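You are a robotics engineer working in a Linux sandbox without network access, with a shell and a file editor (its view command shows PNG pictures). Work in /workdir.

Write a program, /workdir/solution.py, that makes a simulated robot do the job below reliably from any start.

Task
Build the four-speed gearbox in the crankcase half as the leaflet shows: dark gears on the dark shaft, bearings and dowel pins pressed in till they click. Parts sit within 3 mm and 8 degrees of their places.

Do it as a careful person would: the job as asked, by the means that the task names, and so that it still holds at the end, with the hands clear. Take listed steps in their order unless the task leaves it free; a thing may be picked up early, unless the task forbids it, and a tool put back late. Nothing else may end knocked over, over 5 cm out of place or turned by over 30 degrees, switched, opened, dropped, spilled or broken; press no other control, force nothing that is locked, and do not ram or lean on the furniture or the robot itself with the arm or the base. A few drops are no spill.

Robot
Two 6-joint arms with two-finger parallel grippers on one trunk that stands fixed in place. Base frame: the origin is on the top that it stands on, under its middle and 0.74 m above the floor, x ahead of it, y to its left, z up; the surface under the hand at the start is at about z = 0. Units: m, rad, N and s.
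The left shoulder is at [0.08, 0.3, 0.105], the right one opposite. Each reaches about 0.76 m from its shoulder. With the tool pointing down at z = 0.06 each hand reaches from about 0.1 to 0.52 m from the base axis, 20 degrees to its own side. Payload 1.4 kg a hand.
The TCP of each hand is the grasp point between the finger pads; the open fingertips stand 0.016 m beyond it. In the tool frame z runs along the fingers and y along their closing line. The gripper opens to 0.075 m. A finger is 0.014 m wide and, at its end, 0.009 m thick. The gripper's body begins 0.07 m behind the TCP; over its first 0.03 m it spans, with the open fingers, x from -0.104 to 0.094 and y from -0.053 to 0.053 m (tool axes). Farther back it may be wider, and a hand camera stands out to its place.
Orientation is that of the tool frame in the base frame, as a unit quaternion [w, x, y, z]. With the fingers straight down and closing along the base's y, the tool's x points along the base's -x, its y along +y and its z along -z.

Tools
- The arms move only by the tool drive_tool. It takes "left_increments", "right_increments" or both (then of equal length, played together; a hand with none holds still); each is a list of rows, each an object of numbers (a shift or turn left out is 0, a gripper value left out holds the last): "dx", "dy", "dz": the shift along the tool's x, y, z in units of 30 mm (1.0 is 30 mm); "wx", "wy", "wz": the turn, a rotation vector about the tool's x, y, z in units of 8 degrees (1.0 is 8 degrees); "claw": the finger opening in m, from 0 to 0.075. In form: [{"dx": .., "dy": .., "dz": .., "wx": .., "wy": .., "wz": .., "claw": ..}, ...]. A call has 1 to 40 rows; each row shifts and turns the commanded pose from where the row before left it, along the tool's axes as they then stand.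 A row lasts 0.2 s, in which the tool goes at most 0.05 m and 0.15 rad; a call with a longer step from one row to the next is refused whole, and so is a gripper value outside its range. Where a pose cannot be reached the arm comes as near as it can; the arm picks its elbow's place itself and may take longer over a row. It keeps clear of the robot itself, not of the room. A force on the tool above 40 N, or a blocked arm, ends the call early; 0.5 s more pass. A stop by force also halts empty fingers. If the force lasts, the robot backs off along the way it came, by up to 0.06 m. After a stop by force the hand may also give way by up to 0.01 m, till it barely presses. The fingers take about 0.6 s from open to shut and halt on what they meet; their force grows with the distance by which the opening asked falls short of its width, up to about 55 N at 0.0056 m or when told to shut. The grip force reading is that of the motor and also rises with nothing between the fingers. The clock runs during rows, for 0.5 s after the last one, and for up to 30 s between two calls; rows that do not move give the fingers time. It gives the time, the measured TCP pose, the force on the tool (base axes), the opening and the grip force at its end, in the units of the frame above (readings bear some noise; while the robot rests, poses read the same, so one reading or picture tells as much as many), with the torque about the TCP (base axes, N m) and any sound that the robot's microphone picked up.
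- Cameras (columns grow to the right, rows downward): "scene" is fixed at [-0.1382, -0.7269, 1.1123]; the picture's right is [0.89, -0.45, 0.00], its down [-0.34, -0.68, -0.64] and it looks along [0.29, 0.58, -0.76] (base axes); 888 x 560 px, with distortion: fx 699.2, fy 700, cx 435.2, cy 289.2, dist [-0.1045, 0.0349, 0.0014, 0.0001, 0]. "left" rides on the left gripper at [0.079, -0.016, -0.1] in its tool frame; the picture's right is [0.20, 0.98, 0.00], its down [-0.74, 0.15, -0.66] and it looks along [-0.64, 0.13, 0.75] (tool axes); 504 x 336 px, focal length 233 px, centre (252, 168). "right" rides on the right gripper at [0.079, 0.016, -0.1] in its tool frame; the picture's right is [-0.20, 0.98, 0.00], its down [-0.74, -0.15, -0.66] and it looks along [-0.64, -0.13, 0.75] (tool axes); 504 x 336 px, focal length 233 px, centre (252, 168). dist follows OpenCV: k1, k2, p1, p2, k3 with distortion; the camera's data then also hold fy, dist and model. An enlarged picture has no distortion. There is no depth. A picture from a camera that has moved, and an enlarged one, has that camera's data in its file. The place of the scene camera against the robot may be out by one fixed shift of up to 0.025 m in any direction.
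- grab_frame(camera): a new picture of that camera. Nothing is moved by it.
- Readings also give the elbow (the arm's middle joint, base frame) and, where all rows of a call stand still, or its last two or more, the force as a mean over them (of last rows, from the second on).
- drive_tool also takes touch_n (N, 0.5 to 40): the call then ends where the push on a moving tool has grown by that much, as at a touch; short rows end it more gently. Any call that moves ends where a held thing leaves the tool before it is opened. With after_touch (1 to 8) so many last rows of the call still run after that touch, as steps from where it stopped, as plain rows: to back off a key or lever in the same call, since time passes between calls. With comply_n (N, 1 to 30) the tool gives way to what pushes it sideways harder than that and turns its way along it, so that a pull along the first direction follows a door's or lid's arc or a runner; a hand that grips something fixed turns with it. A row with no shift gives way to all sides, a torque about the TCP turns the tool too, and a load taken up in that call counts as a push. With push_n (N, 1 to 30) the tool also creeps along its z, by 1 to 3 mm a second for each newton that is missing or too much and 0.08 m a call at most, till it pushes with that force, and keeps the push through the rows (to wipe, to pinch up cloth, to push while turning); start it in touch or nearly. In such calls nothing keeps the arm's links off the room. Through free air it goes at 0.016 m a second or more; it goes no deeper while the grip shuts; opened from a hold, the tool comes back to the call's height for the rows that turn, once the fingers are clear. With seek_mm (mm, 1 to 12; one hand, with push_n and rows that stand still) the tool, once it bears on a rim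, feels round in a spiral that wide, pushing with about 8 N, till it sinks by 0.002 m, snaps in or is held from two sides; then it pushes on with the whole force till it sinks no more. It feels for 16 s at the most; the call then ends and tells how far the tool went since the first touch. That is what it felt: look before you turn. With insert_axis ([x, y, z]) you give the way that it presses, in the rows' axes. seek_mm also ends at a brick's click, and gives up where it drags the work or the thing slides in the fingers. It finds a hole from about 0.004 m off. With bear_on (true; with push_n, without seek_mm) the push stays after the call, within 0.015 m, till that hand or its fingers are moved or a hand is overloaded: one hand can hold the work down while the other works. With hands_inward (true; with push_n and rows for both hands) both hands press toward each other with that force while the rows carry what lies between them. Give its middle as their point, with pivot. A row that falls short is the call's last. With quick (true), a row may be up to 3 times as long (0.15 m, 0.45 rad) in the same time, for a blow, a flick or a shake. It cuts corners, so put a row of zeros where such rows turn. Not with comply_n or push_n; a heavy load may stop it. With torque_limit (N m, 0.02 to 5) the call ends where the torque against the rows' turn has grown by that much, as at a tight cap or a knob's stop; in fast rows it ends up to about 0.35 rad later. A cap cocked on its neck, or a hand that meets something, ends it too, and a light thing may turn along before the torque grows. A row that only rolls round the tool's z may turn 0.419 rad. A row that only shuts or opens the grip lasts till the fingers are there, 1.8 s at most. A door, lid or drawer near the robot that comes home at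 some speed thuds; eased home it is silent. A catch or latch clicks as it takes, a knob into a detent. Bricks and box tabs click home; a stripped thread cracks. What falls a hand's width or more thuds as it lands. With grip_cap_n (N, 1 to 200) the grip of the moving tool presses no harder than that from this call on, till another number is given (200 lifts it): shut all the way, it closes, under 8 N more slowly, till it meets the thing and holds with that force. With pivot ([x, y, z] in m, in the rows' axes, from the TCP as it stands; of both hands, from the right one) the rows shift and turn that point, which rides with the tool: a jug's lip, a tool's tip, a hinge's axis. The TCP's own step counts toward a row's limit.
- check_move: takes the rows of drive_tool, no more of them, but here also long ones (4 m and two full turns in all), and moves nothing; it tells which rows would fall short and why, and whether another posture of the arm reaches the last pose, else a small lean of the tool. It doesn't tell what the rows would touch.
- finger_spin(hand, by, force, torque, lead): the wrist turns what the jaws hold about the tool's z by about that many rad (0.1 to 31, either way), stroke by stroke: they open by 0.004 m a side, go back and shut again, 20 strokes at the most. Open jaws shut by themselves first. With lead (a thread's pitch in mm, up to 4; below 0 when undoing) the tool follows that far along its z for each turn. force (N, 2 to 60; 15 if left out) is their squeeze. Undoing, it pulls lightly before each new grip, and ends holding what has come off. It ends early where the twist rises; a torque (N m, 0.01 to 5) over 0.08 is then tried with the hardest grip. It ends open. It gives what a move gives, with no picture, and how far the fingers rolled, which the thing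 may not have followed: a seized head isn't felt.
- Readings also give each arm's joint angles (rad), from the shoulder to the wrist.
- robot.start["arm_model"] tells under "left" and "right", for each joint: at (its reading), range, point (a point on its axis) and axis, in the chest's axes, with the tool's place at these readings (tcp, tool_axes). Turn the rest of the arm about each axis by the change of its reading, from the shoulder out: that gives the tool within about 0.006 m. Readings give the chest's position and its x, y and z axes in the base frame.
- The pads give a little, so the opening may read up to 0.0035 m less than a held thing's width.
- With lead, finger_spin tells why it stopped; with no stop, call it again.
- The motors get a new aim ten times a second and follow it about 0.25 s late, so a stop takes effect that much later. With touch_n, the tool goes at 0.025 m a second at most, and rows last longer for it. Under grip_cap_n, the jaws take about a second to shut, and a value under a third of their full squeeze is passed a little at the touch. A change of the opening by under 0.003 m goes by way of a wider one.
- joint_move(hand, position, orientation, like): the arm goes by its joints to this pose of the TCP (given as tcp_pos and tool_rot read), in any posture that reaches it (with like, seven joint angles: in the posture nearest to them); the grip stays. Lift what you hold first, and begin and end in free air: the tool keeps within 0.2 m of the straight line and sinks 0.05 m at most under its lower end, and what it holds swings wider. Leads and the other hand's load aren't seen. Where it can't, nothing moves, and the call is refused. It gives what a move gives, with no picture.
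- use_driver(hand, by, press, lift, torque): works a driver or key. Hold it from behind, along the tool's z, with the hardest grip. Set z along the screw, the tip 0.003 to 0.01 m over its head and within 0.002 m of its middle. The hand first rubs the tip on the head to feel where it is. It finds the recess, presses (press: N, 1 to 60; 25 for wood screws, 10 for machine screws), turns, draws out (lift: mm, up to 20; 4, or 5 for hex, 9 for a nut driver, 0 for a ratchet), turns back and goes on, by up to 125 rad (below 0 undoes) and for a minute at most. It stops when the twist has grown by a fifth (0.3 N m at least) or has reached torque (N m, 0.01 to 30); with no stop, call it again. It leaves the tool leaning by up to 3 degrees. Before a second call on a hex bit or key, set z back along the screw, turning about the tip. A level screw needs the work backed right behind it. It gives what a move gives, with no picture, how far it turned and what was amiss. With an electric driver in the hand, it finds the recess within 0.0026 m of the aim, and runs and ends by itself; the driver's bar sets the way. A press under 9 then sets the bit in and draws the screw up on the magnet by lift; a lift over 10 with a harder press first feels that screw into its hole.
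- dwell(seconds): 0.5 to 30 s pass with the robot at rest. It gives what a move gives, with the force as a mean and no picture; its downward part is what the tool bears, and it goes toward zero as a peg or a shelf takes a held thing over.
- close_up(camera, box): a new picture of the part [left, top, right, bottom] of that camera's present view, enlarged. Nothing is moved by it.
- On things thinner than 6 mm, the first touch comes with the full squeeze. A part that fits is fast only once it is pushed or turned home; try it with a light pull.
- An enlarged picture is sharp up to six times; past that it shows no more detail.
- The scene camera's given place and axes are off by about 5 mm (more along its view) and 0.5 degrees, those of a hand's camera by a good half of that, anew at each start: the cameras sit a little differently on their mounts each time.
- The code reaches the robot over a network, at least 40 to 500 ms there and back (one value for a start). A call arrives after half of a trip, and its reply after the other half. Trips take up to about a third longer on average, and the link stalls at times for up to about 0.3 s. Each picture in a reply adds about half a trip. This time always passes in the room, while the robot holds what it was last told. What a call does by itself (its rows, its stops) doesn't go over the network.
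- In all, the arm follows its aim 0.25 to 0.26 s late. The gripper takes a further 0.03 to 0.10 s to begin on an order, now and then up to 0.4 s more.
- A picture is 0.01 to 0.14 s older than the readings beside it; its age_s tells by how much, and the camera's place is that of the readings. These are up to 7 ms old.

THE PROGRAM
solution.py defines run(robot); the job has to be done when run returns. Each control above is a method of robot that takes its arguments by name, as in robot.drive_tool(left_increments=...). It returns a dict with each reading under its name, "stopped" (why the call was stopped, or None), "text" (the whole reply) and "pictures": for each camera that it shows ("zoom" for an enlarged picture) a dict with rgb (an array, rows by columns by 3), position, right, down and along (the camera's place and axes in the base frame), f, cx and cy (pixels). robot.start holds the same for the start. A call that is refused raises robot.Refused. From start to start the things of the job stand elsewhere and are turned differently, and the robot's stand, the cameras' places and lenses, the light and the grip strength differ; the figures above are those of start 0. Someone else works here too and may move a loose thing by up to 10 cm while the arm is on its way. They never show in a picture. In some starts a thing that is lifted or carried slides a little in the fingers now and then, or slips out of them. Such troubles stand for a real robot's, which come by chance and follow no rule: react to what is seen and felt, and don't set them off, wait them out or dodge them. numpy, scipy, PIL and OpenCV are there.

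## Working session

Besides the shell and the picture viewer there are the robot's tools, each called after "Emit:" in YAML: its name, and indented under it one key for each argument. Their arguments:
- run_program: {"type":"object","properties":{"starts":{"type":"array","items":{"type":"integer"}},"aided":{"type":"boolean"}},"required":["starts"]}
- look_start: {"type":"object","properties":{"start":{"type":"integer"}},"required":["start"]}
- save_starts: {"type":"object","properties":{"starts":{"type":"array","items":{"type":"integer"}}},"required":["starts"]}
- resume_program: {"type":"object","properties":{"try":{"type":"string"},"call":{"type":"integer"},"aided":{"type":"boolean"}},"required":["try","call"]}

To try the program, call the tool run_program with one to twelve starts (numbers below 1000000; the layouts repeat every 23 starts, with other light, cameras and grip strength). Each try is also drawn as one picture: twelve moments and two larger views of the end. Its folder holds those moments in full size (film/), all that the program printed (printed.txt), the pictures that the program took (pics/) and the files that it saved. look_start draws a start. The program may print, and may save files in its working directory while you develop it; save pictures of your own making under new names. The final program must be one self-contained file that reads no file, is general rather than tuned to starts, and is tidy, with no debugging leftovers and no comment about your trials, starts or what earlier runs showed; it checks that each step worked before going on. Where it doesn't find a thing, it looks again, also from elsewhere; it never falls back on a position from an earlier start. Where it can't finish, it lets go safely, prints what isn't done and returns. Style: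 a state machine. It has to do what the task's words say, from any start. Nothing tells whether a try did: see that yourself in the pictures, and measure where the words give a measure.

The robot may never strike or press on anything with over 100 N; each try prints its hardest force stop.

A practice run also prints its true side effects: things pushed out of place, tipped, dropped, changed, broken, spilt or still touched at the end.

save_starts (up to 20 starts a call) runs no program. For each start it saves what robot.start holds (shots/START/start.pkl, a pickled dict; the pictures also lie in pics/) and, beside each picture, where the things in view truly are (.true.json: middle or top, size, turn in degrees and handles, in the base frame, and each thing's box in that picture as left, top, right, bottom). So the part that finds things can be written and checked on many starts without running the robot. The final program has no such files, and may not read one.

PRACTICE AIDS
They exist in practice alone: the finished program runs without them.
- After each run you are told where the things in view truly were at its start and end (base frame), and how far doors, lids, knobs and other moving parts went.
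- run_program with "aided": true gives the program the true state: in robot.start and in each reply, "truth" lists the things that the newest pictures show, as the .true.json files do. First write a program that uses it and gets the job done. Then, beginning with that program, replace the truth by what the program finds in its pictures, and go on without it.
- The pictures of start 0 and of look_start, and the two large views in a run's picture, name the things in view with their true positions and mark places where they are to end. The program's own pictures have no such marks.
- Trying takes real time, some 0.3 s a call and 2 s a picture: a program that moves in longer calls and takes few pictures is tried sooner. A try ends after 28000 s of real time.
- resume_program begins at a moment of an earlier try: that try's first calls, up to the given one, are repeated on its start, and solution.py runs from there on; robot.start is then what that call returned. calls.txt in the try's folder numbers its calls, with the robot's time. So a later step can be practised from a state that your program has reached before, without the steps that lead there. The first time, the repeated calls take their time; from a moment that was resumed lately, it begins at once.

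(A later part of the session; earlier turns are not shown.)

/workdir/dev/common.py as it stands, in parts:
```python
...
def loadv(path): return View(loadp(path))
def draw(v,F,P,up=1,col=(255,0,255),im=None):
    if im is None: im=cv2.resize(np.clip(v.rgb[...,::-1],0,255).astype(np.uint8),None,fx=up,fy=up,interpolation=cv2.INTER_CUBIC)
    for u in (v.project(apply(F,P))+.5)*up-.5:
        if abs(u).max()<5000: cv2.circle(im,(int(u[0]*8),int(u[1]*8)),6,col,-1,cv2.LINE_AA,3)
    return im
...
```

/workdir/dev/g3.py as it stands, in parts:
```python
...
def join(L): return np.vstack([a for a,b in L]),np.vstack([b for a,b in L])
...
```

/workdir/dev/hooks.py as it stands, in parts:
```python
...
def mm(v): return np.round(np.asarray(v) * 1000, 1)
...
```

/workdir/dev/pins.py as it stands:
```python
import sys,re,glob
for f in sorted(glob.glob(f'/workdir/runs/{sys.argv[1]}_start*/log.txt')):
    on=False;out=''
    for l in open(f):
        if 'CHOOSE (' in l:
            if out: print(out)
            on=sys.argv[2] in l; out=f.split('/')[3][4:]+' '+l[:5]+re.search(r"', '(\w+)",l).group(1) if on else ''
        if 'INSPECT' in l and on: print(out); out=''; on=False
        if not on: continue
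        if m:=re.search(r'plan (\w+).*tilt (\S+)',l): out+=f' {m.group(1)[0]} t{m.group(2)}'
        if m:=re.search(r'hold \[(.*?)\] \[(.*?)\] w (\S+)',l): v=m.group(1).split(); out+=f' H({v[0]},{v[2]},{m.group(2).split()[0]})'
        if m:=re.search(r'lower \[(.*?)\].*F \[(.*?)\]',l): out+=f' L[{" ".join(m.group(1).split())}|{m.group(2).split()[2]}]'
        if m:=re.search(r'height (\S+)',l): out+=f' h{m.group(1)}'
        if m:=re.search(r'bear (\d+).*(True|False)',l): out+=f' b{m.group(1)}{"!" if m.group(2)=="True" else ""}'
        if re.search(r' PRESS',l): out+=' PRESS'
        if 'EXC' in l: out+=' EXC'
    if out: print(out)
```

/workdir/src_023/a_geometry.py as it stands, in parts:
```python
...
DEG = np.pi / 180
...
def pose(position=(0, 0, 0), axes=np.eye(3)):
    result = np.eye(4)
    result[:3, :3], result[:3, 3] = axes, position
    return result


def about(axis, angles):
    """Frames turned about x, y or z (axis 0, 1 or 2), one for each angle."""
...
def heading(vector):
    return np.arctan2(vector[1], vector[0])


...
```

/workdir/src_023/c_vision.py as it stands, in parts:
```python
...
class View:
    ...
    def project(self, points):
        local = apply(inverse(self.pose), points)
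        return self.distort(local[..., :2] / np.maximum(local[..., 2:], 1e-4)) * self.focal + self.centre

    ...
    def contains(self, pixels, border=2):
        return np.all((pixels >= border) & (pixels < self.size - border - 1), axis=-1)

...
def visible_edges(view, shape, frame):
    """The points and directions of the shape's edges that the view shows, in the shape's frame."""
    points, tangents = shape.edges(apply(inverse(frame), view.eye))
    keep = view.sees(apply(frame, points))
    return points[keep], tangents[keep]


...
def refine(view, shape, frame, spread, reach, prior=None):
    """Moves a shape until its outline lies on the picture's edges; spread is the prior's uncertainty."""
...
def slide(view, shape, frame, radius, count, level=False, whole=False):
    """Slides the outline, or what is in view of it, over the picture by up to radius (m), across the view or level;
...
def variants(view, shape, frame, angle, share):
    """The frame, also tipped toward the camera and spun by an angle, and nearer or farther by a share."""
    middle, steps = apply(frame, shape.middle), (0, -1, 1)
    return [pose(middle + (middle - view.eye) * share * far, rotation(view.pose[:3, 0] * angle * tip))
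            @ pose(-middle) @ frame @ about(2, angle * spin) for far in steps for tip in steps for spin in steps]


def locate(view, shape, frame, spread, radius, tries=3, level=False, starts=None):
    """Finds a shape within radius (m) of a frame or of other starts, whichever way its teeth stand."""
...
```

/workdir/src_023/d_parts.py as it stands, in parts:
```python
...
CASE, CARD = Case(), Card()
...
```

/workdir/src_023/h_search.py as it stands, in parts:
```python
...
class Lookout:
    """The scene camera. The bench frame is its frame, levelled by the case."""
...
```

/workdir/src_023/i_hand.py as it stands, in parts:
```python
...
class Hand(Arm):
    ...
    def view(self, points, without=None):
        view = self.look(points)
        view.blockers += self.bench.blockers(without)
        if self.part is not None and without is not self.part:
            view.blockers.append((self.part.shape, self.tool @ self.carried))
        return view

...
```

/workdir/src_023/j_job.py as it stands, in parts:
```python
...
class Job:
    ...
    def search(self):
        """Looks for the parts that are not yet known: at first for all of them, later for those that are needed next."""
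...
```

```bash
cd /workdir; python3 dev/pins.py 023 dowel 2>&1 | cut -c1-230; python3 dev/pins.py 023 bearing 2>&1 | cut -c1-200
```

```text
start24  751 near l t15.0 H(4.6,30.,-14.4) H(4.6,29.9,-14.4) L[-0.8 0. -2.8|4.3] h7.2 b10 b15! h-1.9
start24  778 far r t20.0 H(5.6,29.9,-19.2) H(5.7,30.,-19.2) L[-0.1 -1.3 -3.1|1.] h6.9 L[-0. -1.4 -3.4|0.9] L[1.5 -0.1 -9.1|-1.] h0.9 PRESS L[-0.1 -1. 0.1|1.1]
start26  607 near r t15.0 H(3.7,30.7,-13.9) H(3.8,30.7,-13.9) L[0.2 0.1 -5.9|-0.7] h4.1 b10! h0.3
start26  637 far r t-5.0 H(-3.2,29.6,5.6) H(-3.3,29.6,5.6) L[-1.5 1. -7.9|0.] h2.1 h2.2
start30  658 near r t20.0 H(8.2,30.5,-19.8) H(8.1,30.4,-19.8) L[0.9 0.2 -5.8|-0.8] h4.2 b10! h0.1
start30  683 far r t0.0 H(0.1,29.3,1.1) H(0.,29.4,1.1) L[0. 0.9 -1.8|3.1] L[-0.7 1.4 -8.5|1.5] h1.5 h1.6
start37  617 near r t25.0 H(9.4,30.1,-23.7) H(9.4,30.,-23.7) L[0.1 -0.1 -6.6|0.] h3.4 b10! h0.1
start37  646 far r t34.0 H(12.4,30.6,-32.6) H(12.4,30.6,-32.6) L[-0.2 0.6 -3.6|1.3] h6.4 b10 b15 L[0.5 0.9 5.5|-0.7] h15.5 L[-0.6 1. -4.5|1.9] h5.5 b10 b15 L[1.1 0.9 5.9|-0.3] h15.9 L[-1.3 -0.4 -4.5|2.1] h5.5 b10 b15 L[0.1 -0.9 5.
start37  830 far r t-5.0 H(-2.9,29.4,4.8) H(-2.9,29.5,4.8) L[-1. -0. -1.3|2.8] L[-0.6 0. -1.8|3.9] L[-1.2 1.2 -8.7|1.9] h1.3 h2.0
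start39  619 near r t20.0 H(6.,28.9,-19.3) H(6.,28.9,-19.3) L[0.8 0.1 -6.5|-0.7] h3.5 b10! h0.1
start39  647 far r t5.0 H(0.9,29.8,-4.9) H(0.8,29.7,-4.9) L[0.5 0.7 -4.3|-0.3] h5.7 b10! h0.7
start40  696 near l t10.0 H(2.1,30.7,-9.4) H(2.1,30.6,-9.4) L[0.5 1.3 -7.2|0.] h2.8 b10! h1.3
start40  723 far r t25.0 H(9.,29.4,-24.1) H(9.7,29.8,-24.1) L[-0.2 0.2 -4.7|-0.7] h5.3 b10! h0.6
start43  654 near l t15.0 H(4.5,31.3,-14.7) H(4.7,31.4,-14.7) L[-0.7 -0.1 -6.2|0.8] h3.8 b10! h0.9
start43  685 far r t20.0 H(6.7,31.3,-19.7) H(6.8,31.4,-19.7) L[0.6 -0.7 -3.4|0.3] h6.6 b10! h-1.0
start44  735 near l t34.0 H(8.9,26.9,-31.7) H(9.,26.9,-31.7) L[-0.1 -0. 0.1|7.] L[0.2 -0.4 3.9|-0.8] h13.9 L[0.6 1.2 -5.7|0.1] h4.3 b10! h-0.3
start44  776 far r t30.0 H(9.9,29.9,-28.5) H(9.9,30.,-28.5) L[0.4 0.7 -3.1|1.] h6.9 b10! h0.1
start84  600 near r t20.0 H(6.1,30.5,-19.4) H(6.1,30.5,-19.4) L[0.3 -0.6 -3.2|3.6] h6.8 b10 b15 L[2.2 -0.2 5.6|-0.4] h15.6 L[-1.4 -0.3 -4.2|3.1] h5.8 b10 b15 L[0.9 0.1 6.|-0.5] h16.0 L[-0.7 -0.6 -4.3|2.2] h5.7 b10 b15 L[1.4 -0.1 5
start84  658 far r t20.0 H(5.6,30.4,-19.4) H(5.6,30.5,-19.4) L[-0.1 0.5 -0.7|3.3] L[-0.2 0.2 -1.4|4.3] L[0.4 -0. 6.1|-0.4] h16.1 L[-0.9 -0.5 -2.4|2.4] L[-1.1 -0.8 -9.3|-0.6] h0.7 h0.7
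start88  789 near l t15.0 H(4.4,30.3,-14.) H(4.4,30.3,-14.) L[0.8 0.7 -9.1|-0.5] h0.9 b10! h-0.6
start88  820 far r t20.0 H(6.6,28.9,-19.5) H(6.7,29.,-19.5) L[0.6 -0.4 -1.8|0.9] L[0.3 -0.1 -2.2|0.8] L[0.8 -0.2 -3.|1.6] h7.0 L[1. -0.2 -2.9|0.6] L[0.5 -0.1 -3.1|2.3] L[0.6 -0.3 -10.2|0.1] h-0.2
start24   59 main l t10.0 H(0.5,21.6,-8.8) H(0.7,21.4,-9.) L[-1.4 0.1 -5.1|2.8] h3.9 h3.9 PRESS L[-0.6 -0.1 1.2|2.] b10!
start24   96 counter r t10.0 H(2.2,21.8,-9.6) H(2.2,21.8,-9.6)
start24  124 counter r t20.0 H(2.1,21.4,-18.8) H(2.2,21.3,-18.8) L[-1.5 1. -2.9|1.1] h6.1 h6.1 PRESS L[-1.9 -0.3 0.6|1.]
start26   71 main r t5.0 H(0.3,20.8,-3.7) H(0.6,20.3,-4.) L[-1. -0.7 -4.|3.4] h5.0 h5.0 PRESS L[0.5 -0.2 0.9|2.6] b10!
start26  110 counter r t15.0 H(1.9,21.7,-14.4) H(1.8,21.9,-14.3) L[-0.6 -0.1 -4.3|2.4] h4.7 h4.7 PRESS L[-0.1 -0.3 1.5|0.6] b10!
start29   90 main r t15.0 H(2.9,21.9,-14.5) H(3.1,21.6,-14.8) L[-0.6 -0.9 -4.8|1.6] h4.2 h4.2 PRESS L[-0.3 0.2 1.4|0.9] b10!
start29  124 counter r t20.0 H(-0.7,22.9,-19.6) EXC
start29  148 counter r t-34.0 EXC
start30  121 main r t5.0 H(0.3,21.5,-4.5) H(0.5,21.2,-4.7) L[-0.4 0.7 -3.5|2.3] h5.5 h5.5 PRESS L[0. -0.3 2.2|1.7] b10!
start30  155 counter r t10.0 H(2.1,21.5,-8.9) H(1.8,21.9,-8.6) L[-0. -0.3 -4.1|3.6] h4.9 h4.9 PRESS L[0.1 -0.1 1.8|1.8] b10!
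start37   48 main r t5.0 EXC
start37   60 main r t10.0 H(2.6,21.,-9.2) H(2.7,21.,-9.3) L[-0.7 1. -4.4|2.2] h4.6 h4.6 PRESS L[-0.3 0.6 0.9|0.7] b10!
start37   95 counter r t15.0 EXC
start37  106 counter r t10.0 EXC
start37  117 counter r t15.0 H(2.3,17.4,-12.9) H(2.3,17.4,-12.9)
start37  136 counter r t10.0 H(0.8,22.,-8.8) H(0.8,22.,-8.8) L[-0.6 -0.4 -2.7|2.9] h6.3 h6.3 PRESS L[0.9 0.1 0.8|2.6] b10!
start39   68 main r t5.0 H(0.7,20.9,-4.8) H(0.9,20.8,-4.9) L[-0.8 -0.3 -1.6|4.9] L[0.3 -0.5 3.7|-1.2] h12.7 L[-0.6 0.1 -4.5|3.1] h4.5 h4.5 PRESS L[0.1 0.2 1.2|-0.3] b10!
start39  114 counter r t5.0 H(1.4,21.2,-4.9) H(1.4,21.,-4.9) L[-0.6 -0.5 -3.9|4.3] h5.1 h5.1 PRESS L[-0.2 1.6 1.8|2.] b10!
start40   65 main l t10.0 H(1.1,20.8,-9.9) H(1.1,20.8,-10.) L[-0.8 0.5 -2.1|2.3] h6.9 h6.9 PRESS L[-0.3 0.2 2.5|0.6] b10!
start40  116 counter r t20.0 H(1.5,21.4,-19.6) H(1.3,21.7,-19.4) L[-0.2 0.2 -1.9|1.3] h7.1 h7.1 PRESS L[-0. 0.1 2.7|-0.2] b10!
start43  122 main l t10.0 H(0.1,23.4,-10.8) H(0.2,23.4,-11.1) L[-1.3 -1.1 -4.7|0.7] h4.3 h4.3 PRESS L[-0.9 1.3 1.4|0.5] b10!
start43  166 counter r t20.0 H(3.1,21.7,-19.2) H(3.1,21.7,-19.2) L[0.5 -0.6 -3.8|0.3] h5.2 h5.2 PRESS L[-1.5 0.3 0.1|1.2] b10!
start44   65 main l t10.0 H(0.6,21.4,-9.4) EXC
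start44   86 main l t5.0 EXC
start44   97 main l t20.0 H(4.2,22.1,-20.4) H(4.2,22.1,-20.5) L[-0.7 -0.1 -5.1|2.6] h3.9 h3.9 PRESS L[-0.1 -0.4 2.5|0.3] b10!
start44  140 counter r t20.0 H(2.9,21.6,-19.) H(2.7,21.9,-18.8) L[-0.4 -0.2 -5.2|0.5] h3.8 h3.8 PRESS L[-0.2 -1. 1.5|1.] b10!
start84   53 main r t5.0 H(-0.4,21.5,-4.9) H(-0.3,21.4,-5.2) L[-0.8 -0.1 -4.5|4.3] h4.5 h4.5 PRESS L[0.2 -0.1 0.4|0.2] b10!
start84   85 counter r t38.0
start84   94 counter r t52.0 H(9.4,19.9,-45.1)
start84  120 counter r t10.0 H(1.6,21.5,-9.2) H(1.6,21.5,-9.2) L[-1.3 1. -4.8|2.4] h4.2 h4.2 PRESS L[-0.6 -0.9 1.|1.8] b10!
start88  132 main l t5.0 H(0.3,20.7,-5.) H(0.4,20.5,-5.2) L[-1.4 -0.5 -5.4|1.6] h3.6 h3.6 PRESS L[-0.3 1.8 0.3|2.8] b10!
start88  169 counter r t20.0 H(3.2,22.2,-19.5) H(3.2,22.2,-19.5) L[0.5 -1. -3.6|1.7] h5.4 h5.4 PRESS L[-0.7 1.7 -0.|-0.1]
```

View /workdir/runs/023_start33/pics/005_scene.png

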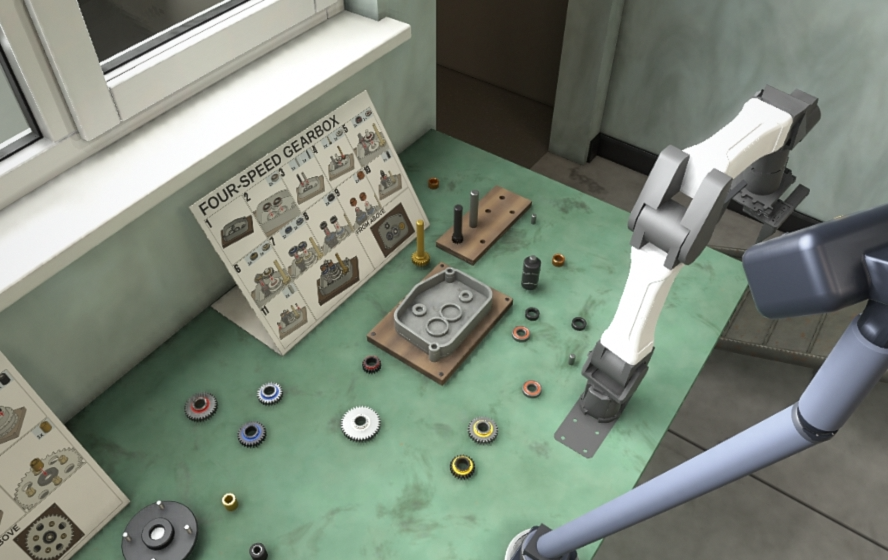

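View /workdir/runs/023_start33/pics/006_zoom.png

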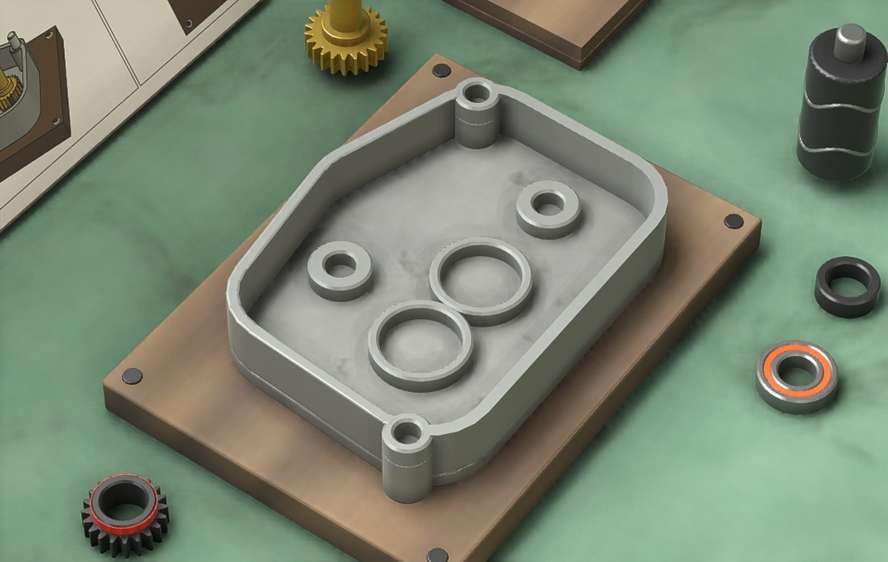

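```bash
cd /workdir; cat src/c_vision.py
```

```text
# ---------------------------------------------------------------- fitting shapes to pictures

class View:
    """A picture, its lens, the pose of its camera and what hides things from it."""
    DIRECTIONS = 12

    def __init__(self, picture):
        left, _, right = np.linalg.svd(np.array([picture[key] for key in ("right", "down", "along")], float).T)
        self.pose = pose(picture["position"], left @ right)
        self.focal = np.array([picture["f"], picture.get("fy", picture["f"])], float)
        self.centre = np.array([picture["cx"], picture["cy"]]) - 0.5
        self.distortion = picture.get("dist")
        self.rgb = np.asarray(picture["rgb"], np.float32)
        self.size = np.array(self.rgb.shape[1::-1])
        self.blockers = []
        self.cache = {}

    @property
    def eye(self):
        return self.pose[:3, 3]

    def distort(self, plane):
        if self.distortion is None:
            return plane
        k1, k2, p1, p2, k3 = self.distortion
        x, y = np.clip(plane[..., 0], -1.3, 1.3), np.clip(plane[..., 1], -1.3, 1.3)
        r2 = x * x + y * y
        gain = 1 + r2 * (k1 + r2 * (k2 + r2 * k3))
        return np.stack([x * gain + 2 * p1 * x * y + p2 * (r2 + 2 * x * x),
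                         y * gain + p1 * (r2 + 2 * y * y) + 2 * p2 * x * y], -1)

    def project(self, points):
        local = apply(inverse(self.pose), points)
        return self.distort(local[..., :2] / np.maximum(local[..., 2:], 1e-4)) * self.focal + self.centre

    def on_plane(self, pixels, height):
        """Where the rays through these pixels meet a level plane."""
        wanted = (np.asarray(pixels, float) - self.centre) / self.focal
        plane = wanted
        for _ in range(6):
            plane = plane + wanted - self.distort(plane)
        rays = np.concatenate([plane, np.ones_like(plane[..., :1])], -1) @ self.pose[:3, :3].T
        return self.eye + rays * (height - self.eye[2]) / np.minimum(rays[..., 2:], -1e-3)

    def scale(self, point):
        """Pixels to a metre at this point."""
        return self.focal[0] / max((point - self.eye) @ self.pose[:3, 2], 0.02)

    def contains(self, pixels, border=2):
        return np.all((pixels >= border) & (pixels < self.size - border - 1), axis=-1)

    def sees(self, points):
        clear = self.contains(self.project(points))
        for shape, frame in self.blockers:
            back = inverse(frame)
            clear &= ~shape.hides(apply(back, points), apply(back, self.eye), 0.7 * MM)
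        return clear

    def gradients(self, shrink=1):
        """Colour gradients along x and y and the local brightness, as seven channels."""
        if ("gradients", shrink) not in self.cache:
            image = self.rgb
            if shrink > 1:
                image = cv2.resize(image, None, fx=1 / shrink, fy=1 / shrink, interpolation=cv2.INTER_AREA)
            image = cv2.GaussianBlur(image, (0, 0), 0.8)
            grey = image.mean(2, keepdims=True)
            image = grey + 2 * (image - grey)
            level = cv2.GaussianBlur(grey, (0, 0), 2.5) + 40
            self.cache["gradients", shrink] = (cv2.Sobel(image, -1, 1, 0, scale=1 / 8),
                                               cv2.Sobel(image, -1, 0, 1, scale=1 / 8), level)
        return self.cache["gradients", shrink]

    def edge_maps(self, shrink):
        """For each direction, how surely an edge with that normal runs by each pixel."""
        if ("maps", shrink) not in self.cache:
            gx, gy, level = self.gradients(shrink)
            xx, xy, yy = (gx * gx).mean(2), (gx * gy).mean(2), (gy * gy).mean(2)
            size = np.sqrt(xx + yy)
            normal = 0.5 * np.arctan2(2 * xy, xx - yy)
            strength = edge_strength(size / level) * np.clip(size / (cv2.dilate(size, np.ones((3, 3))) + 1e-6), 0, 1) ** 3
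            maps = []
            for k in range(self.DIRECTIONS):
                match = strength * np.maximum(np.cos(2 * (normal - k * np.pi / self.DIRECTIONS)), 0) ** 3
                maps.append(cv2.GaussianBlur(cv2.dilate(match.astype(np.float32), np.ones((2, 2))), (0, 0), 0.6))
            self.cache["maps", shrink] = np.array(maps)
        return self.cache["maps", shrink]

    def tinted(self, points, tint):
        """For rows of points, how far the colour at each lies within a tint's ranges."""
        if tint not in self.cache:
            red, green, blue = np.moveaxis(np.log(cv2.GaussianBlur(self.rgb, (0, 0), 0.7) + 12), -1, 0)
            a, b = red - green, blue - green
            self.cache[tint] = ((a > tint[0]) & (a < tint[1]) & (b > tint[2]) & (b < tint[3])).astype(np.float32)
        return sample(self.cache[tint], self.project(points))


def edge_strength(contrast):
    return contrast ** 2 / (contrast ** 2 + 0.018 ** 2)


def sample(image, pixels):
    pixels = pixels.astype(np.float32)
    return cv2.remap(image, pixels[..., 0], pixels[..., 1], cv2.INTER_LINEAR, borderMode=cv2.BORDER_REPLICATE)


def visible_edges(view, shape, frame):
    """The points and directions of the shape's edges that the view shows, in the shape's frame."""
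    points, tangents = shape.edges(apply(inverse(frame), view.eye))
    keep = view.sees(apply(frame, points))
    return points[keep], tangents[keep]


def image_edges(view, frame, points, tangents):
    pixels = view.project(apply(frame, points))
    along = unit(view.project(apply(frame, points + 0.1 * MM * tangents)) - pixels)
    return pixels, np.stack([-along[:, 1], along[:, 0]], 1)


def nearest_edges(view, pixels, normals, reach):
    """Across each outline point, the offset to the likeliest edge and that edge's strength."""
    gx, gy, level = view.gradients()
    steps = np.arange(-np.ceil(2 * reach) - 2, np.ceil(2 * reach) + 3)
    line = pixels[:, None] + steps[None, :, None] * normals[:, None]
    gx, gy, nx, ny = sample(gx, line), sample(gy, line), normals[:, 0, None, None], normals[:, 1, None, None]
    across = np.sqrt(((gx * nx + gy * ny) ** 2).mean(2))
    along = np.sqrt(((gy * nx - gx * ny) ** 2).mean(2))
    before, middle, after = across[:, :-2], across[:, 1:-1], across[:, 2:]
    contrast = middle / sample(level, line)[:, 1:-1]
    strength = edge_strength(contrast) * (middle ** 2 / (middle ** 2 + along[:, 1:-1] ** 2 + 1e-9)) ** 3
    strength *= (middle >= before) & (middle > after)
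    offset = steps[1:-1] + np.clip(0.5 * (before - after) / np.minimum(before + after - 2 * middle, -1e-6), -0.5, 0.5)
    best = np.argmax(strength * contrast ** 0.3 * np.exp(-0.5 * (offset / reach) ** 2), axis=1)
    rows = np.arange(len(pixels))
    return offset[rows, best], strength[rows, best]


@dataclass
class Fit:
    """A shape's pose, the share of its visible outline found there, how well the pose is fixed, and the share found
    of the edges that run in the least supported direction."""
    frame: np.ndarray
    quality: float = 0.0
    count: int = 0
    information: np.ndarray = None
    weakest: float = 0.0


def refine(view, shape, frame, spread, reach, prior=None):
    """Moves a shape until its outline lies on the picture's edges; spread is the prior's uncertainty."""
    prior = frame if prior is None else prior
    stiffness = np.diag(1 / np.asarray(spread, float) ** 2)
    result = Fit(frame)
    for number, width in enumerate(np.r_[np.geomspace(max(reach, 1.2), 1.2, 6), 1.2, 1.2]):
        if number % 3 == 0:
            points, tangents = visible_edges(view, shape, frame)
            if len(points) < 8:
                return result
        pixels, normals = image_edges(view, frame, points, tangents)
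        offset, strength = nearest_edges(view, pixels, normals, width)
        strength = strength * view.contains(pixels)
        shifted = view.project(apply(frame, points + 1e-5 * np.eye(3)[:, None]))
        shift = ((shifted - pixels) * normals).sum(-1).T / 1e-5
        slope = np.hstack([shift, np.cross(points, shift)])
        step, pull = np.zeros(6), stiffness @ twist_between(frame, prior)
        for _ in range(3):
            weight = strength / (1 + ((offset - slope @ step) / width) ** 2) ** 2 / width ** 2
            information = slope.T @ (weight[:, None] * slope) * min(1.0, 80 / len(offset))
            push = slope.T @ (weight * offset) * min(1.0, 80 / len(offset))
            step = np.linalg.solve(information + stiffness, push + pull)
        frame = nudged(frame, step)
        found = strength * np.exp(-0.5 * ((offset - slope @ step) / 1.2) ** 2)
        shares = np.linalg.solve(normals.T @ normals + np.eye(2), normals.T @ (found[:, None] * normals))
        result = Fit(frame, float(found.mean()), len(offset), information, float(np.linalg.eigvals(shares).real.min()))
    return result


def slide(view, shape, frame, radius, count, level=False, whole=False):
    """Slides the outline, or what is in view of it, over the picture by up to radius (m), across the view or level;
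    gives the best scores and their frames. In a whole outline, rare directions count for more than common ones."""
    points, tangents = shape.edges(apply(inverse(frame), view.eye)) if whole else visible_edges(view, shape, frame)
    if len(points) < 12:
        return []
    middle = apply(frame, shape.middle)
    scale = view.scale(middle)
    shrink = int(np.clip(round(scale * shape.grain), 1, 4))
    every = max(1, len(points) // 150)
    pixels, normals = image_edges(view, frame, points[::every], tangents[::every])
    maps = view.edge_maps(shrink)
    span = int(np.ceil(radius * scale / shrink))
    bins = np.rint(np.arctan2(normals[:, 1], normals[:, 0]) / np.pi * view.DIRECTIONS).astype(int) % view.DIRECTIONS
    weights = np.maximum(np.bincount(bins, minlength=view.DIRECTIONS), 1) ** (-0.6 if whole else 0.0)
    totals = np.zeros((view.DIRECTIONS, 2 * span + 1, 2 * span + 1), np.float32)
    for (x, y), k in zip(((pixels + 0.5) / shrink + 0.5).astype(int).tolist(), bins.tolist()):
        x0, y0 = max(x - span, 0), max(y - span, 0)
        patch = maps[k, y0:max(y + span + 1, 0), x0:max(x + span + 1, 0)]
        x0, y0 = x0 - x + span, y0 - y + span
        totals[k, y0:y0 + patch.shape[0], x0:x0 + patch.shape[1]] += patch
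    total = np.tensordot(weights / weights[bins].sum(), totals, 1)
    rows, columns = np.nonzero(total >= cv2.dilate(total, np.ones((5, 5))))
    hits = []
    for index in np.argsort(-total[rows, columns])[:count]:
        shift = np.array([columns[index] - span, rows[index] - span]) * shrink
        move = view.on_plane(view.project(middle) + shift, middle[2]) - middle if level \
            else view.pose[:3, :2] @ shift / scale
        hits.append((total[rows[index], columns[index]], pose(move) @ frame))
    return hits


def variants(view, shape, frame, angle, share):
    """The frame, also tipped toward the camera and spun by an angle, and nearer or farther by a share."""
    middle, steps = apply(frame, shape.middle), (0, -1, 1)
    return [pose(middle + (middle - view.eye) * share * far, rotation(view.pose[:3, 0] * angle * tip))
            @ pose(-middle) @ frame @ about(2, angle * spin) for far in steps for tip in steps for spin in steps]


def locate(view, shape, frame, spread, radius, tries=3, level=False, starts=None):
    """Finds a shape within radius (m) of a frame or of other starts, whichever way its teeth stand."""
    spins = np.arange(4) * np.pi / 2 / shape.teeth if shape.teeth else [0.0]
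    hits = [hit for start in starts or [frame] for spin in spins
            for hit in slide(view, shape, start @ about(2, spin), radius, tries, level)]
    hits.sort(key=lambda hit: -hit[0])
    reach = 2.0 * np.clip(round(view.scale(apply(frame, shape.middle)) * shape.grain), 1, 4)
    fits = [refine(view, shape, start, spread, reach, frame @ about(2, twist_between(frame, start)[5]))
            for _, start in hits[:tries]]
    best = max(fits, key=lambda fit: fit.quality, default=Fit(frame))
    if best.quality > 0.35 and not level:
        prior = frame @ about(2, twist_between(frame, best.frame)[5])
        best = max(best, refine(view, shape, best.frame, spread, 1.5 * reach, prior), key=lambda fit: fit.quality)
    return best
```

```bash
cd /workdir/dev; cat > v5.py <<'E'
from st import *
P='/workdir/runs/023_start33/pics/'
for a,z in (('005_scene','006_zoom'),('010_scene','011_zoom'),('015_scene','016_zoom')):
    whole=loadv(P+'000_scene');view=loadv(P+a);view.pose=whole.pose
    anchors = [pose([x, y, 0]) @ about(2, yaw * DEG) for x in (0.28, 0.44) for y in np.arange(-0.56, 0.5, 0.16) for yaw in range(-24, 25, 6)]
    anchors = [frame for frame in anchors if view.contains(view.project(frame[:3, 3]))]
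    hits = sorted((hit for frame in anchors for hit in slide(view, CASE, frame, 0.09, 2, level=True)), key=lambda hit: -hit[0])
    fits = [refine(view, CASE, frame, Lookout.CASE_SPREAD, 2) for _, frame in hits[:10]]
    for (s,h),f in zip(hits,fits): print('  ',round(s,1),mm(h[:3,3]),np.degrees(heading(h[:2,0])).round(1),round(f.quality,2),f.count,mm(f.frame[:3,3]),np.degrees(heading(f.frame[:2,0])).round(1))
    frame = max(fits, key=lambda fit: (fit.quality - 0.45) * fit.count).frame
    zoom=loadv(P+z);zoom.pose=whole.pose
    fit=refine(zoom,CASE,frame,Lookout.CASE_SPREAD,6);print(a,fit.quality,fit.count,mm(fit.frame[:3,3]),np.degrees(heading(fit.frame[:2,0])))
    im=draw(zoom,fit.frame,visible_edges(zoom,CASE,fit.frame)[0]);im=draw(zoom,frame,visible_edges(zoom,CASE,frame)[0],col=(0,255,255),im=im);cv2.imwrite('a.png',im)
    f2=locate(zoom,CASE,frame,Lookout.CASE_SPREAD,0.01,4,starts=variants(zoom,CASE,frame,3*DEG,0.05));print('locate',f2.quality,f2.count,mm(f2.frame[:3,3]))
    break
E
python3 v5.py
```

```text
   0.4 [ 338.8 -303.5   -0. ] 0.0 0.6 999 [ 339.8 -304.6    0.4] -1.9
   0.4 [ 338.9 -303.6    0. ] -6.0 0.59 999 [ 341.8 -307.3   -3.8] -3.3
   0.4 [ 340.  -305.2    0. ] 6.0 0.56 999 [ 341.1 -305.1   -1. ] 2.8
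   0.3 [ 334.9 -303.9    0. ] -12.0 0.42 999 [ 334.1 -303.     0.3] -10.2
   0.3 [ 334.6 -300.6    0. ] 12.0 0.37 999 [ 335.  -303.5    1. ] 9.6
   0.3 [ 339.6 -257.6    0. ] 6.0 0.3 1002 [ 339.3 -255.     3.4] 6.3
   0.3 [ 342.  -261.1    0. ] 0.0 0.31 1002 [ 341.1 -257.9    5. ] 1.6
   0.3 [ 332.3 -300.3    0. ] -18.0 0.4 999 [ 332.7 -300.3    1.8] -12.8
   0.3 [ 338.8 -262.5    0. ] 6.0 0.31 1001 [ 338.4 -258.6    4.8] 6.2
   0.3 [ 336.2 -259.    -0. ] 12.0 0.31 1002 [ 335.5 -257.8    2.9] 11.5
005_scene 0.46035009940550825 998 [ 339.4 -302.3    2.8] -0.05542474743060017
locate 0.808619288620575 997 [ 350.5 -318.3  -17.7]
```

```bash
cd /workdir; awk '$1>=646 && $1<=700' runs/023_start37/log.txt | cut -c1-170 | grep -v "fit Case\|rival" | head -75
```

```text
 646 1398.7   fit dowel pin q0.53 n95 d [ 0.7 -0.   0.5] [-0.1  0.4 29.8] at [ 323.3 -218.3   41.5] z [0.3 0.3]
 646 1398.7    
 646 1398.7 CHOOSE ('dowel pin', 'far pin')
 646 1398.7   plan right  cost 12.7 tilt 34.0 spin -48.0 from [ 490.5 -720.2] 
 646 1398.7 APPROACH 
 649 1417.3   fit dowel pin q0.72 n109 d [-3.5 -1.7  2.3] [-0.   0.   5.3] at [ 487.1 -721.9    2.3] z [0. 0.]
 650 1417.3    
 650 1417.3 GRASP 
 656 1427.0   centre True 5 [1.2 0.4] h 3.3
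 658 1428.8   fit dowel pin q0.66 n108 d [-1.  -1.4  2. ] [-0.1 -0.3  3.5] at [ 488.3 -726.6    2. ] z [-0.3  0. ]
 664 1437.9   centre True 6 [-0.2  0.8] h -0.3
 667 1441.2   fit dowel pin q0.74 n92 d [-4.   7.1  0.5] [  1.2  -1.5 -10.7] at [ 488.4 -724.4   27.5] z [-1.6 -1.2]
 667 1441.2   hold [12.4 -0.2 30.6] [-32.6  -1.5] w 8.3 
 667 1441.2 CARRY 
 667 1441.2   route 38 [ 29  29  44  44  44  44  44  44  44  47  80 142  83]
 670 1451.6   fit dowel pin q0.77 n89 d [-3.8 -6.5  3.2] [ 1.4 -1.7  4.1] at [ 396.4 -381.4   76.2] z [2.9 0.1]
 671 1455.4   hold [12.4 -0.2 30.6] [-32.6  -1.5] w 8.3 short 0.0 spin 72.3
 671 1455.4 ALIGN 
 671 1455.4   centre True 0 [ 0.  -0.9] h 0.1
 675 1460.5   centre True 3 [0.4 0.5] h 0.6
 675 1460.5 ENTER 
 676 1462.9   lower [-0.2  0.6 -3.6] aim -7.0 F [-1.5  1.1  1.3]
 676 1462.9   height 6.4
 676 1462.9 INSERT 
 677 1464.7   bear 10 [-1.5 -0.4 10.1] [ 399.8 -381.9   77.9] False
 678 1466.4   bear 15 [-1.1 -1.1 15.4] [ 399.  -382.5   76.9] False
 680 1469.6   lower [0.5 0.9 5.5] aim 5.5 F [ 1.6 -0.4 -0.7]
 680 1469.6   height 15.5
 680 1469.6 ALIGN 
 680 1469.6   centre True 0 [-0.6  1.1] h -0.0
 682 1469.6   fit dowel pin q0.67 n91 d [-3.2 -7.2  3.5] [ 0.7  0.5 -5.3] at [ 400.4 -382.6   59.3] z [0.4 0.9]
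 683 1472.9   centre True 1 [0.3 0.4] h -0.6
 683 1472.9 ENTER 
 684 1475.1   lower [-0.6  1.  -4.5] aim -7.0 F [-1.   0.8  1.9]
 684 1475.1   height 5.5
 684 1475.1 INSERT 
 685 1476.7   bear 10 [-1.4  0.   9.9] [ 399.8 -382.2   77.4] False
 686 1478.5   bear 15 [-0.8 -0.5 14.5] [ 398.8 -382.5   76.1] False
 688 1481.5   lower [1.1 0.9 5.9] aim 5.5 F [ 1.  -0.1 -0.3]
 688 1481.5   height 15.9
 688 1481.5 ALIGN 
 689 1482.8   centre True 1 [-0.6  1.2] h -0.7
 691 1482.8   fit dowel pin q0.66 n93 d [-3.4 -7.   3.4] [0.7 0.7 5.1] at [ 400.2 -383.3   59.6] z [0.4 1. ]
 694 1488.8   centre True 3 [-0.2 -0.6] h -1.0
 694 1488.8 ENTER 
 695 1490.9   lower [-1.3 -0.4 -4.5] aim -7.0 F [-2.1 -0.2  2.1]
 695 1490.9   height 5.5
 695 1490.9 INSERT 
 696 1492.6   bear 10 [-0.9 -0.1  9.3] [ 398.7 -384.6   77.4] False
 697 1494.3   bear 15 [-0.1  0.1 13.9] [ 398.1 -385.9   76.3] False
 699 1497.5   lower [ 0.1 -0.9  5.6] aim 5.5 F [ 0.5 -0.5 -1.2]
 700 1499.3   height 32.3
 700 1499.3 CARRY 
```

```bash
cd /workdir; awk '$1>=606 && $1<=660' runs/023_start84/log.txt | cut -c1-170 | grep -v "fit Case\|rival\|ALIGN\|ENTER\|INSERT" | head -70
```

```text
 606 1417.7   centre True 1 [-1.   0.8] h -0.0
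 608 1419.1   fit dowel pin q0.63 n112 d [-0.6  1.1  1.8] [-0.4 -0.7  0.2] at [ 266.5 -419.4    1.8] z [-0.5  0.7]
 610 1422.2   centre True 2 [-0.5  0.1] h 0.4
 613 1425.2   fit dowel pin q0.82 n63 d [-2.7  2.8  3.6] [-1.1 -0.3  2.6] at [ 264.9 -417.9   25. ] z [0.3 1.1]
 613 1425.2   hold [ 6.1 -0.3 30.5] [-19.4  -0.7] w 8.2 
 613 1425.2 CARRY 
 613 1425.2   route 20 [ 29  40  48  52  60  78  97  97 101 111 115 123 147 150 150 144 123 101  83  73]
 616 1431.7   fit dowel pin q0.85 n58 d [-1.8 -0.7  1.2] [ 0.   2.  -3.1] at [ 338.  -198.3   73.1] z [1.5 1.4]
 617 1434.9   hold [ 6.1 -0.3 30.5] [-19.4  -0.7] w 8.2 short 0.0 spin 24.1
 617 1434.9   centre True 0 [-1.4 -0.5] h 0.5
 620 1438.1   centre True 2 [ 0.4 -0.4] h 1.3
 621 1440.3   lower [ 0.3 -0.6 -3.2] aim -7.0 F [-2.5 -1.4  3.6]
 621 1440.3   height 6.8
 622 1441.8   bear 10 [-2.1 -0.8  9.8] [ 335.9 -198.8   77.6] False
 623 1443.4   bear 15 [ 0.2  0.5 15.7] [ 335.4 -198.4   76.9] False
 625 1446.4   lower [ 2.2 -0.2  5.6] aim 5.5 F [ 0.3 -0.2 -0.4]
 625 1446.4   height 15.6
 625 1446.4   centre True 0 [ 1.2 -0.9] h 0.1
 627 1446.4   fit dowel pin q0.70 n58 d [-3.  -1.   2.4] [-0.5  1.6 -4.4] at [ 338.8 -197.5   58.3] z [0.9 1.4]
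 628 1449.3   centre True 1 [0.5 0.1] h -0.9
 629 1451.3   lower [-1.4 -0.3 -4.2] aim -7.0 F [-3.1 -1.1  3.1]
 629 1451.3   height 5.8
 630 1452.8   bear 10 [-0.5 -0.4 11.1] [ 334.2 -198.2   76.8] False
 631 1454.4   bear 15 [-1.  -0.4 14.7] [ 334.2 -198.5   76.5] False
 633 1457.1   lower [0.9 0.1 6. ] aim 5.5 F [ 0.4  0.3 -0.5]
 633 1457.1   height 16.0
 633 1457.1   centre True 0 [0.2 1. ] h 0.5
 635 1457.1   fit dowel pin q0.69 n60 d [-2.3 -0.8  1.6] [-0.4  1.4  2.5] at [ 338.1 -197.6   58.6] z [0.9 1.5]
 636 1459.9   centre True 1 [ 0.  -0.3] h 0.2
 637 1462.1   lower [-0.7 -0.6 -4.3] aim -7.0 F [-1.8 -0.7  2.2]
 637 1462.1   height 5.7
 638 1463.7   bear 10 [-0.1 -0.9 10.7] [ 335.2 -199.1   76.7] False
 639 1465.2   bear 15 [-0.9 -0.1 14.1] [ 335.3 -200.1   76.3] False
 641 1468.1   lower [ 1.4 -0.1  5.9] aim 5.5 F [0.9 0.4 0.3]
 642 1469.7   height 31.9
 642 1469.7 CARRY 
 645 1471.4   fit dowel pin q0.86 n57 d [-1.9 -0.7  1.3] [0.1 2.1 2.8] at [ 337.5 -197.5   74.7] z [1.5 1.4]
 646 1474.6   hold [ 6.2 -0.3 30.5] [-19.4  -0.7] w 8.2 short 0.0 spin 24.1
 647 1475.8   centre True 1 [-0.5 -1. ] h 1.6
 649 1475.8   fit dowel pin q0.79 n59 d [-3.6 -1.2  3. ] [-0.6  1.  -3.4] at [ 337.9 -197.    61.1] z [-0.2  1. ]
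 649 1475.8   centre True 0 [ 0.  -0.3] h 1.7
 650 1479.3   lower [-1.  -0.4 -3.8] aim -7.0 F [-1.8 -0.4  2.7]
 650 1479.3   height 6.2
 651 1480.9   bear 10 [-1.7 -0.7 10.5] [ 335.5 -196.6   76.8] False
 652 1482.5   bear 15 [2.1 0.8 4. ] [ 337.2 -196.4   69.3] False
 653 1483.5     . drive r 1  p [ 330.6 -201.5   74.8] F [-0.3 -0.8  0.7] w 8.2 54.3  {'heard': 'snap'}
 653 1483.5   height -1.9
 653 1483.5 RELEASE 
 656 1487.9 CHECK 
 658 1487.9   fit dowel pin q0.55 n98 d [ 0.3 -0.1 -0.2] [0.4 1.7 4.1] at [ 339.9 -197.1   40.8] z [1.5 1. ]
 658 1487.9    
 658 1487.9 CHOOSE ('dowel pin', 'far pin')
 658 1487.9   plan right  cost 12.2 tilt 20.0 spin 0.0 from [ 513.  -200.6] 
 658 1487.9 APPROACH 
```

```bash
cd /workdir; cat > dev/snaps.py <<'E'
import sys,re,glob
for f in sorted(glob.glob(f'/workdir/runs/{sys.argv[1]}_start*/log.txt')):
    step='';out=[]
    for l in open(f):
        m=re.search(r"CHOOSE \('(.*?)', '(.*?)'\)",l)
        if m: step=m.group(1).split()[0]+'/'+m.group(2).split()[0]
        m=re.search(r"'heard': '(.*?)'",l)
        if m: out.append(f"{step}:{m.group(1)}")
        if 'Not done' in l: out.append('NOTDONE')
    print(f.split('/')[-2],' '.join(out)[:260])
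E
python3 dev/snaps.py 023; head -c 600 runs/023_start26/calls.txt | head -5; grep -c . runs/023_start26/calls.txt; grep -i -c "snap\|heard" runs/023_start26/calls.txt; ls runs/023_start26 | head -30
```

```text
023_start24 bearing/main:snap bearing/counter:snap dowel/near:snap dowel/far:snap
023_start26 bearing/main:snap bearing/counter:snap dowel/near:snap dowel/far:snap
023_start29 bearing/main:snap
023_start30 bearing/main:snap bearing/counter:snap dowel/near:snap dowel/far:snap
023_start33 NOTDONE NOTDONE NOTDONE NOTDONE NOTDONE NOTDONE NOTDONE
023_start37 bearing/main:snap bearing/counter:snap dowel/near:snap dowel/far:snap
023_start39 bearing/main:snap bearing/counter:snap dowel/near:snap dowel/far:snap
023_start40 bearing/main:snap bearing/counter:snap blue/counter:pop spacer/main:snap dowel/near:snap dowel/far:snap
023_start43 bearing/main:snap bearing/counter:snap dowel/near:snap dowel/far:snap
023_start44 bearing/main:snap bearing/counter:snap dowel/near:snap dowel/far:snap
023_start84 bearing/main:snap bearing/counter:snap dowel/near:snap dowel/far:snap
023_start88 bearing/main:snap bearing/counter:snap white/counter:thud dowel/near:snap dowel/far:snap
1 5.4 s drive_tool
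2 10.5 s drive_tool
3 10.7 s grab_frame
4 13.8 s close_up
5 14.3 s grab_frame
671
0
calls.txt
film
film.png
log.txt
ov
pics
printed.txt
rec.pkl
solution.py
state00.pkl
state01.pkl
state02.pkl
state03.pkl
state04.pkl
state05.pkl
state06.pkl
state07.pkl
state08.pkl
state09.pkl
state10.pkl
state11.pkl
state12.pkl
state13.pkl
state14.pkl
state15.pkl
state16.pkl
state17.pkl
state18.pkl
state19.pkl
```

```bash
cd /workdir; awk '$1>=852' runs/023_start88/log.txt | cut -c1-170 | grep -v "fit Case\|rival\|calib" | head -70
```

```text
 853 1557.7   fit dowel pin q0.57 n91 d [0.  0.1 0.1] [0.3 2.7 1.5] at [413.   23.1  41.1] z [2.  1.8]
 853 1557.7    
 853 1557.7 CHOOSE 
 853 1557.7 INSPECT 
 857 1564.6   fit kick shaft q0.76 n278 d [ 0.  -0.   1.1] [-0.9 -0.1 -0. ] at [363.   43.8  27.1] z [-0.2 -0.1]
 857 1564.6   fit kick shaft q0.77 n275 d [0.1 0.1 0.6] [0.1 0.  0. ] at [363.   43.9  26.6] z [-0.1  0.2]
 857 1564.6   fit kick shaft q0.77 n275 d [0.1 0.1 0.6] [0.8 0.8 0. ] at [363.   43.9  26.6] z [-0.1  0.2]
 857 1564.6   fit kick shaft q0.77 n275 d [0.1 0.1 0.6] [-0.6 -0.4  0. ] at [363.   43.9  26.6] z [-0.1  0.2]
 858 1564.6   fit bronze bush q0.85 n98 d [-0.4  0.1  1.1] [ 0.5 -0.1 -9.8] at [362.6 131.4 106.1] z [-0.2 -0.4]
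 859 1564.6   fit bronze bush q0.83 n90 d [-0.8 -3.   0.8] [0.5 0.4 7. ] at [362.2  87.8 105.8] z [-0.1 -0.6]
 860 1564.6   fit shift drum q0.65 n191 d [ 0.3  1.  -0.2] [-0.9  0.3  3.3] at [411.3 120.1  25.8] z [0.8 0.9]
 860 1564.6   fit shift drum q0.64 n189 d [ 0.1 -0.   0.1] [-0.  -0.3 -2.2] at [411.1 119.   26.1] z [0.8 1.3]
 860 1564.6   fit shift drum q0.64 n189 d [ 0.1 -0.   0.1] [-0.1  1.7 -1. ] at [411.1 119.   26.1] z [0.8 1.3]
 860 1564.6   fit shift drum q0.38 n190 d [-0.1 -0.  -0.4] [-4.9  3.5 -5.5] at [410.9 119.   25.6] z [2.3 2.6]
 860 1564.6   askew bronze bush [-0.8 -3.1  0. ]
 860 1564.6 STRAIGHTEN 
 864 1583.6   centre True 0 [ 0.8 -1. ] h -1.6
 868 1588.5   contact line miss [ 1.7 -2.4  7.2] F [ 0.4 -1.   8.6]
 871 1591.6   centre False 3 [2.7 1.1] h 7.2
 873 1594.8 INSPECT 
 876 1597.5   fit kick shaft q0.74 n257 d [ 0.2 -0.3  0.4] [-0.2 -0.5 16.1] at [363.1  43.5  26.4] z [ 0.1 -0.2]
 876 1597.5   fit kick shaft q0.74 n257 d [ 0.1 -0.1  0.5] [-0.   0.2  0.1] at [363.   43.7  26.5] z [ 0.2 -0.3]
 876 1597.5   fit kick shaft q0.74 n257 d [ 0.1 -0.1  0.5] [-0.1 -1.   0.1] at [363.   43.7  26.5] z [ 0.2 -0.3]
 876 1597.5   fit kick shaft q0.74 n257 d [ 0.1 -0.1  0.5] [0.  1.3 0.1] at [363.   43.7  26.5] z [ 0.2 -0.3]
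 877 1597.5   fit bronze bush q0.89 n118 d [-0.4 -0.5  1.3] [-0.1 -0.1  3.4] at [362.6 130.8 106.3] z [-0.1  0.1]
 878 1597.5   fit bronze bush q0.89 n117 d [-0.5 -3.9  1.4] [ 0.1  0.1 -7.8] at [362.4  86.9 106.4] z [-0.1 -0.1]
 879 1597.5   fit shift drum q0.71 n137 d [-0.2  0.  -0.3] [ 1.6 -1.6 10. ] at [410.8 119.1  25.7] z [ 1.7 -0.8]
 879 1597.5   fit shift drum q0.68 n140 d [-0. -0. -0.] [ 0.  0. -1.] at [411. 119.  26.] z [ 1.3 -0.6]
 879 1597.5   fit shift drum q0.70 n140 d [-0.  -0.  -0.1] [-2.6  4.2 -5.8] at [411.  119.   25.9] z [ 1.3 -0.7]
 879 1597.5   fit shift drum q0.07 n135 d [-0.  -0.  -0.2] [-1.2  1.3  0.4] at [411.  119.   25.8] z [-2.  -2.7]
 879 1597.5   askew bronze bush [-0.6 -3.9  0. ]
 879 1597.5 STRAIGHTEN 
 882 1608.5   centre True 0 [0.9 1.2] h -2.1
 886 1613.0   contact line miss [ 0.3 -2.9 -0.1] F [ 1.1 -1.3  0.1]
 889 1616.1   centre False 3 [1.  2.1] h -0.7
 891 1619.2 INSPECT 
 895 1624.7   fit kick shaft q0.72 n182 d [ 0.4 -1.1 -0.6] [-0.4 -0.3 -0.1] at [363.4  42.7  25.4] z [ 0.2 -0.9]
 895 1624.7   fit kick shaft q0.70 n183 d [ 0.  -0.1  0.2] [0.3 0.6 0.8] at [363.   43.7  26.2] z [ 0.1 -0.8]
 895 1624.7   fit kick shaft q0.70 n183 d [ 0.  -0.1  0.2] [1.4 2.8 0.8] at [363.   43.7  26.2] z [ 0.1 -0.8]
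 895 1624.7   fit kick shaft q0.70 n183 d [ 0.  -0.1  0.2] [-0.9 -1.7  0.8] at [363.   43.7  26.2] z [ 0.1 -0.8]
 896 1624.7   fit bronze bush q0.79 n122 d [-0.3 -0.1  1.4] [0.1 0.  0.1] at [362.7 131.2 106.4] z [ 0.  -0.1]
 897 1624.7   fit bronze bush q0.87 n110 d [-0.6 -3.1  1.5] [0.2 0.3 2.7] at [362.4  87.7 106.5] z [ 0.1 -0.3]
 898 1624.7   fit shift drum q0.68 n201 d [ 2.1 -2.  -0.8] [-1.4 -0.4  5. ] at [413.1 117.1  25.2] z [-0.1 -0.5]
 898 1624.7   fit shift drum q0.61 n192 d [ 0.  -0.   0.3] [-0.5  0.2 -2.1] at [411.  119.   26.3] z [ 0.8 -1.4]
 898 1624.7   fit shift drum q0.60 n196 d [0.1 0.  0.3] [-0.9  4.6 -2.2] at [411.1 119.1  26.3] z [ 0.8 -1.4]
 898 1624.7   fit shift drum q0.12 n202 d [ 0.  -0.   0.1] [ 0.6 -1.7  8.6] at [411.  119.   26.1] z [3.5 1.6]
 898 1624.7   askew bronze bush [-0.6 -3.1  0. ]
 898 1624.7 STRAIGHTEN 
 901 1637.7   centre True 0 [ 1.4 -0.8] h -0.5
 905 1641.8   contact line miss [ 0.2 -0.1  1.2] F [ 2.3 -2.1  2. ]
 905 1641.8   centre True 0 [ 0.2 -0. ] h 1.2
 907 1644.9 INSPECT 
 911 1648.9   fit kick shaft q0.77 n150 d [-0.3 -0.3  0.8] [ 0.7  0.4 15.1] at [362.6  43.6  26.8] z [ 0.2 -0.1]
 911 1648.9   fit kick shaft q0.77 n141 d [ 0.  -0.2  0.3] [ 0.3 -0.1  0.1] at [362.9  43.6  26.3] z [ 0.4 -0.2]
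 911 1648.9   fit kick shaft q0.77 n141 d [ 0.  -0.2  0.3] [ 0.4 -1.1  0.1] at [362.9  43.6  26.3] z [ 0.4 -0.2]
 911 1648.9   fit kick shaft q0.77 n141 d [ 0.  -0.2  0.3] [ 0.7 -2.4  0.1] at [362.9  43.6  26.3] z [ 0.4 -0.2]
 912 1648.9   fit bronze bush q0.89 n117 d [-0.4  0.   1.6] [ 0.1 -0.2 -2.1] at [362.6 131.3 106.6] z [-0.2 -0.1]
 913 1648.9   fit bronze bush q0.86 n93 d [-1.  -1.9  1.5] [ 0.1 -0.2  3.8] at [362.   89.  106.5] z [-0.2  0. ]
 914 1648.9   fit shift drum q0.72 n119 d [ 0.1  0.1 -0.2] [0.2 1.4 0.1] at [411.1 119.2  25.8] z [ 1.5 -0.1]
 914 1648.9   fit shift drum q0.72 n119 d [ 0.   0.  -0.1] [-0.1 -0.  -0. ] at [411.  119.1  25.9] z [ 1.5 -0. ]
 914 1648.9   fit shift drum q0.72 n119 d [ 0.   0.  -0.1] [ 2.2  1.2 -0.1] at [411.  119.1  25.9] z [ 1.5 -0. ]
 914 1648.9   fit shift drum q0.69 n121 d [ 0.  0. -0.] [ 0.9  4.6 -5.4] at [411.  119.1  26. ] z [ 1.4 -0. ]
 914 1648.9   askew bronze bush [-1.  -1.9  0. ]
 914 1648.9 RETIRE 
 915 1657.7 
```

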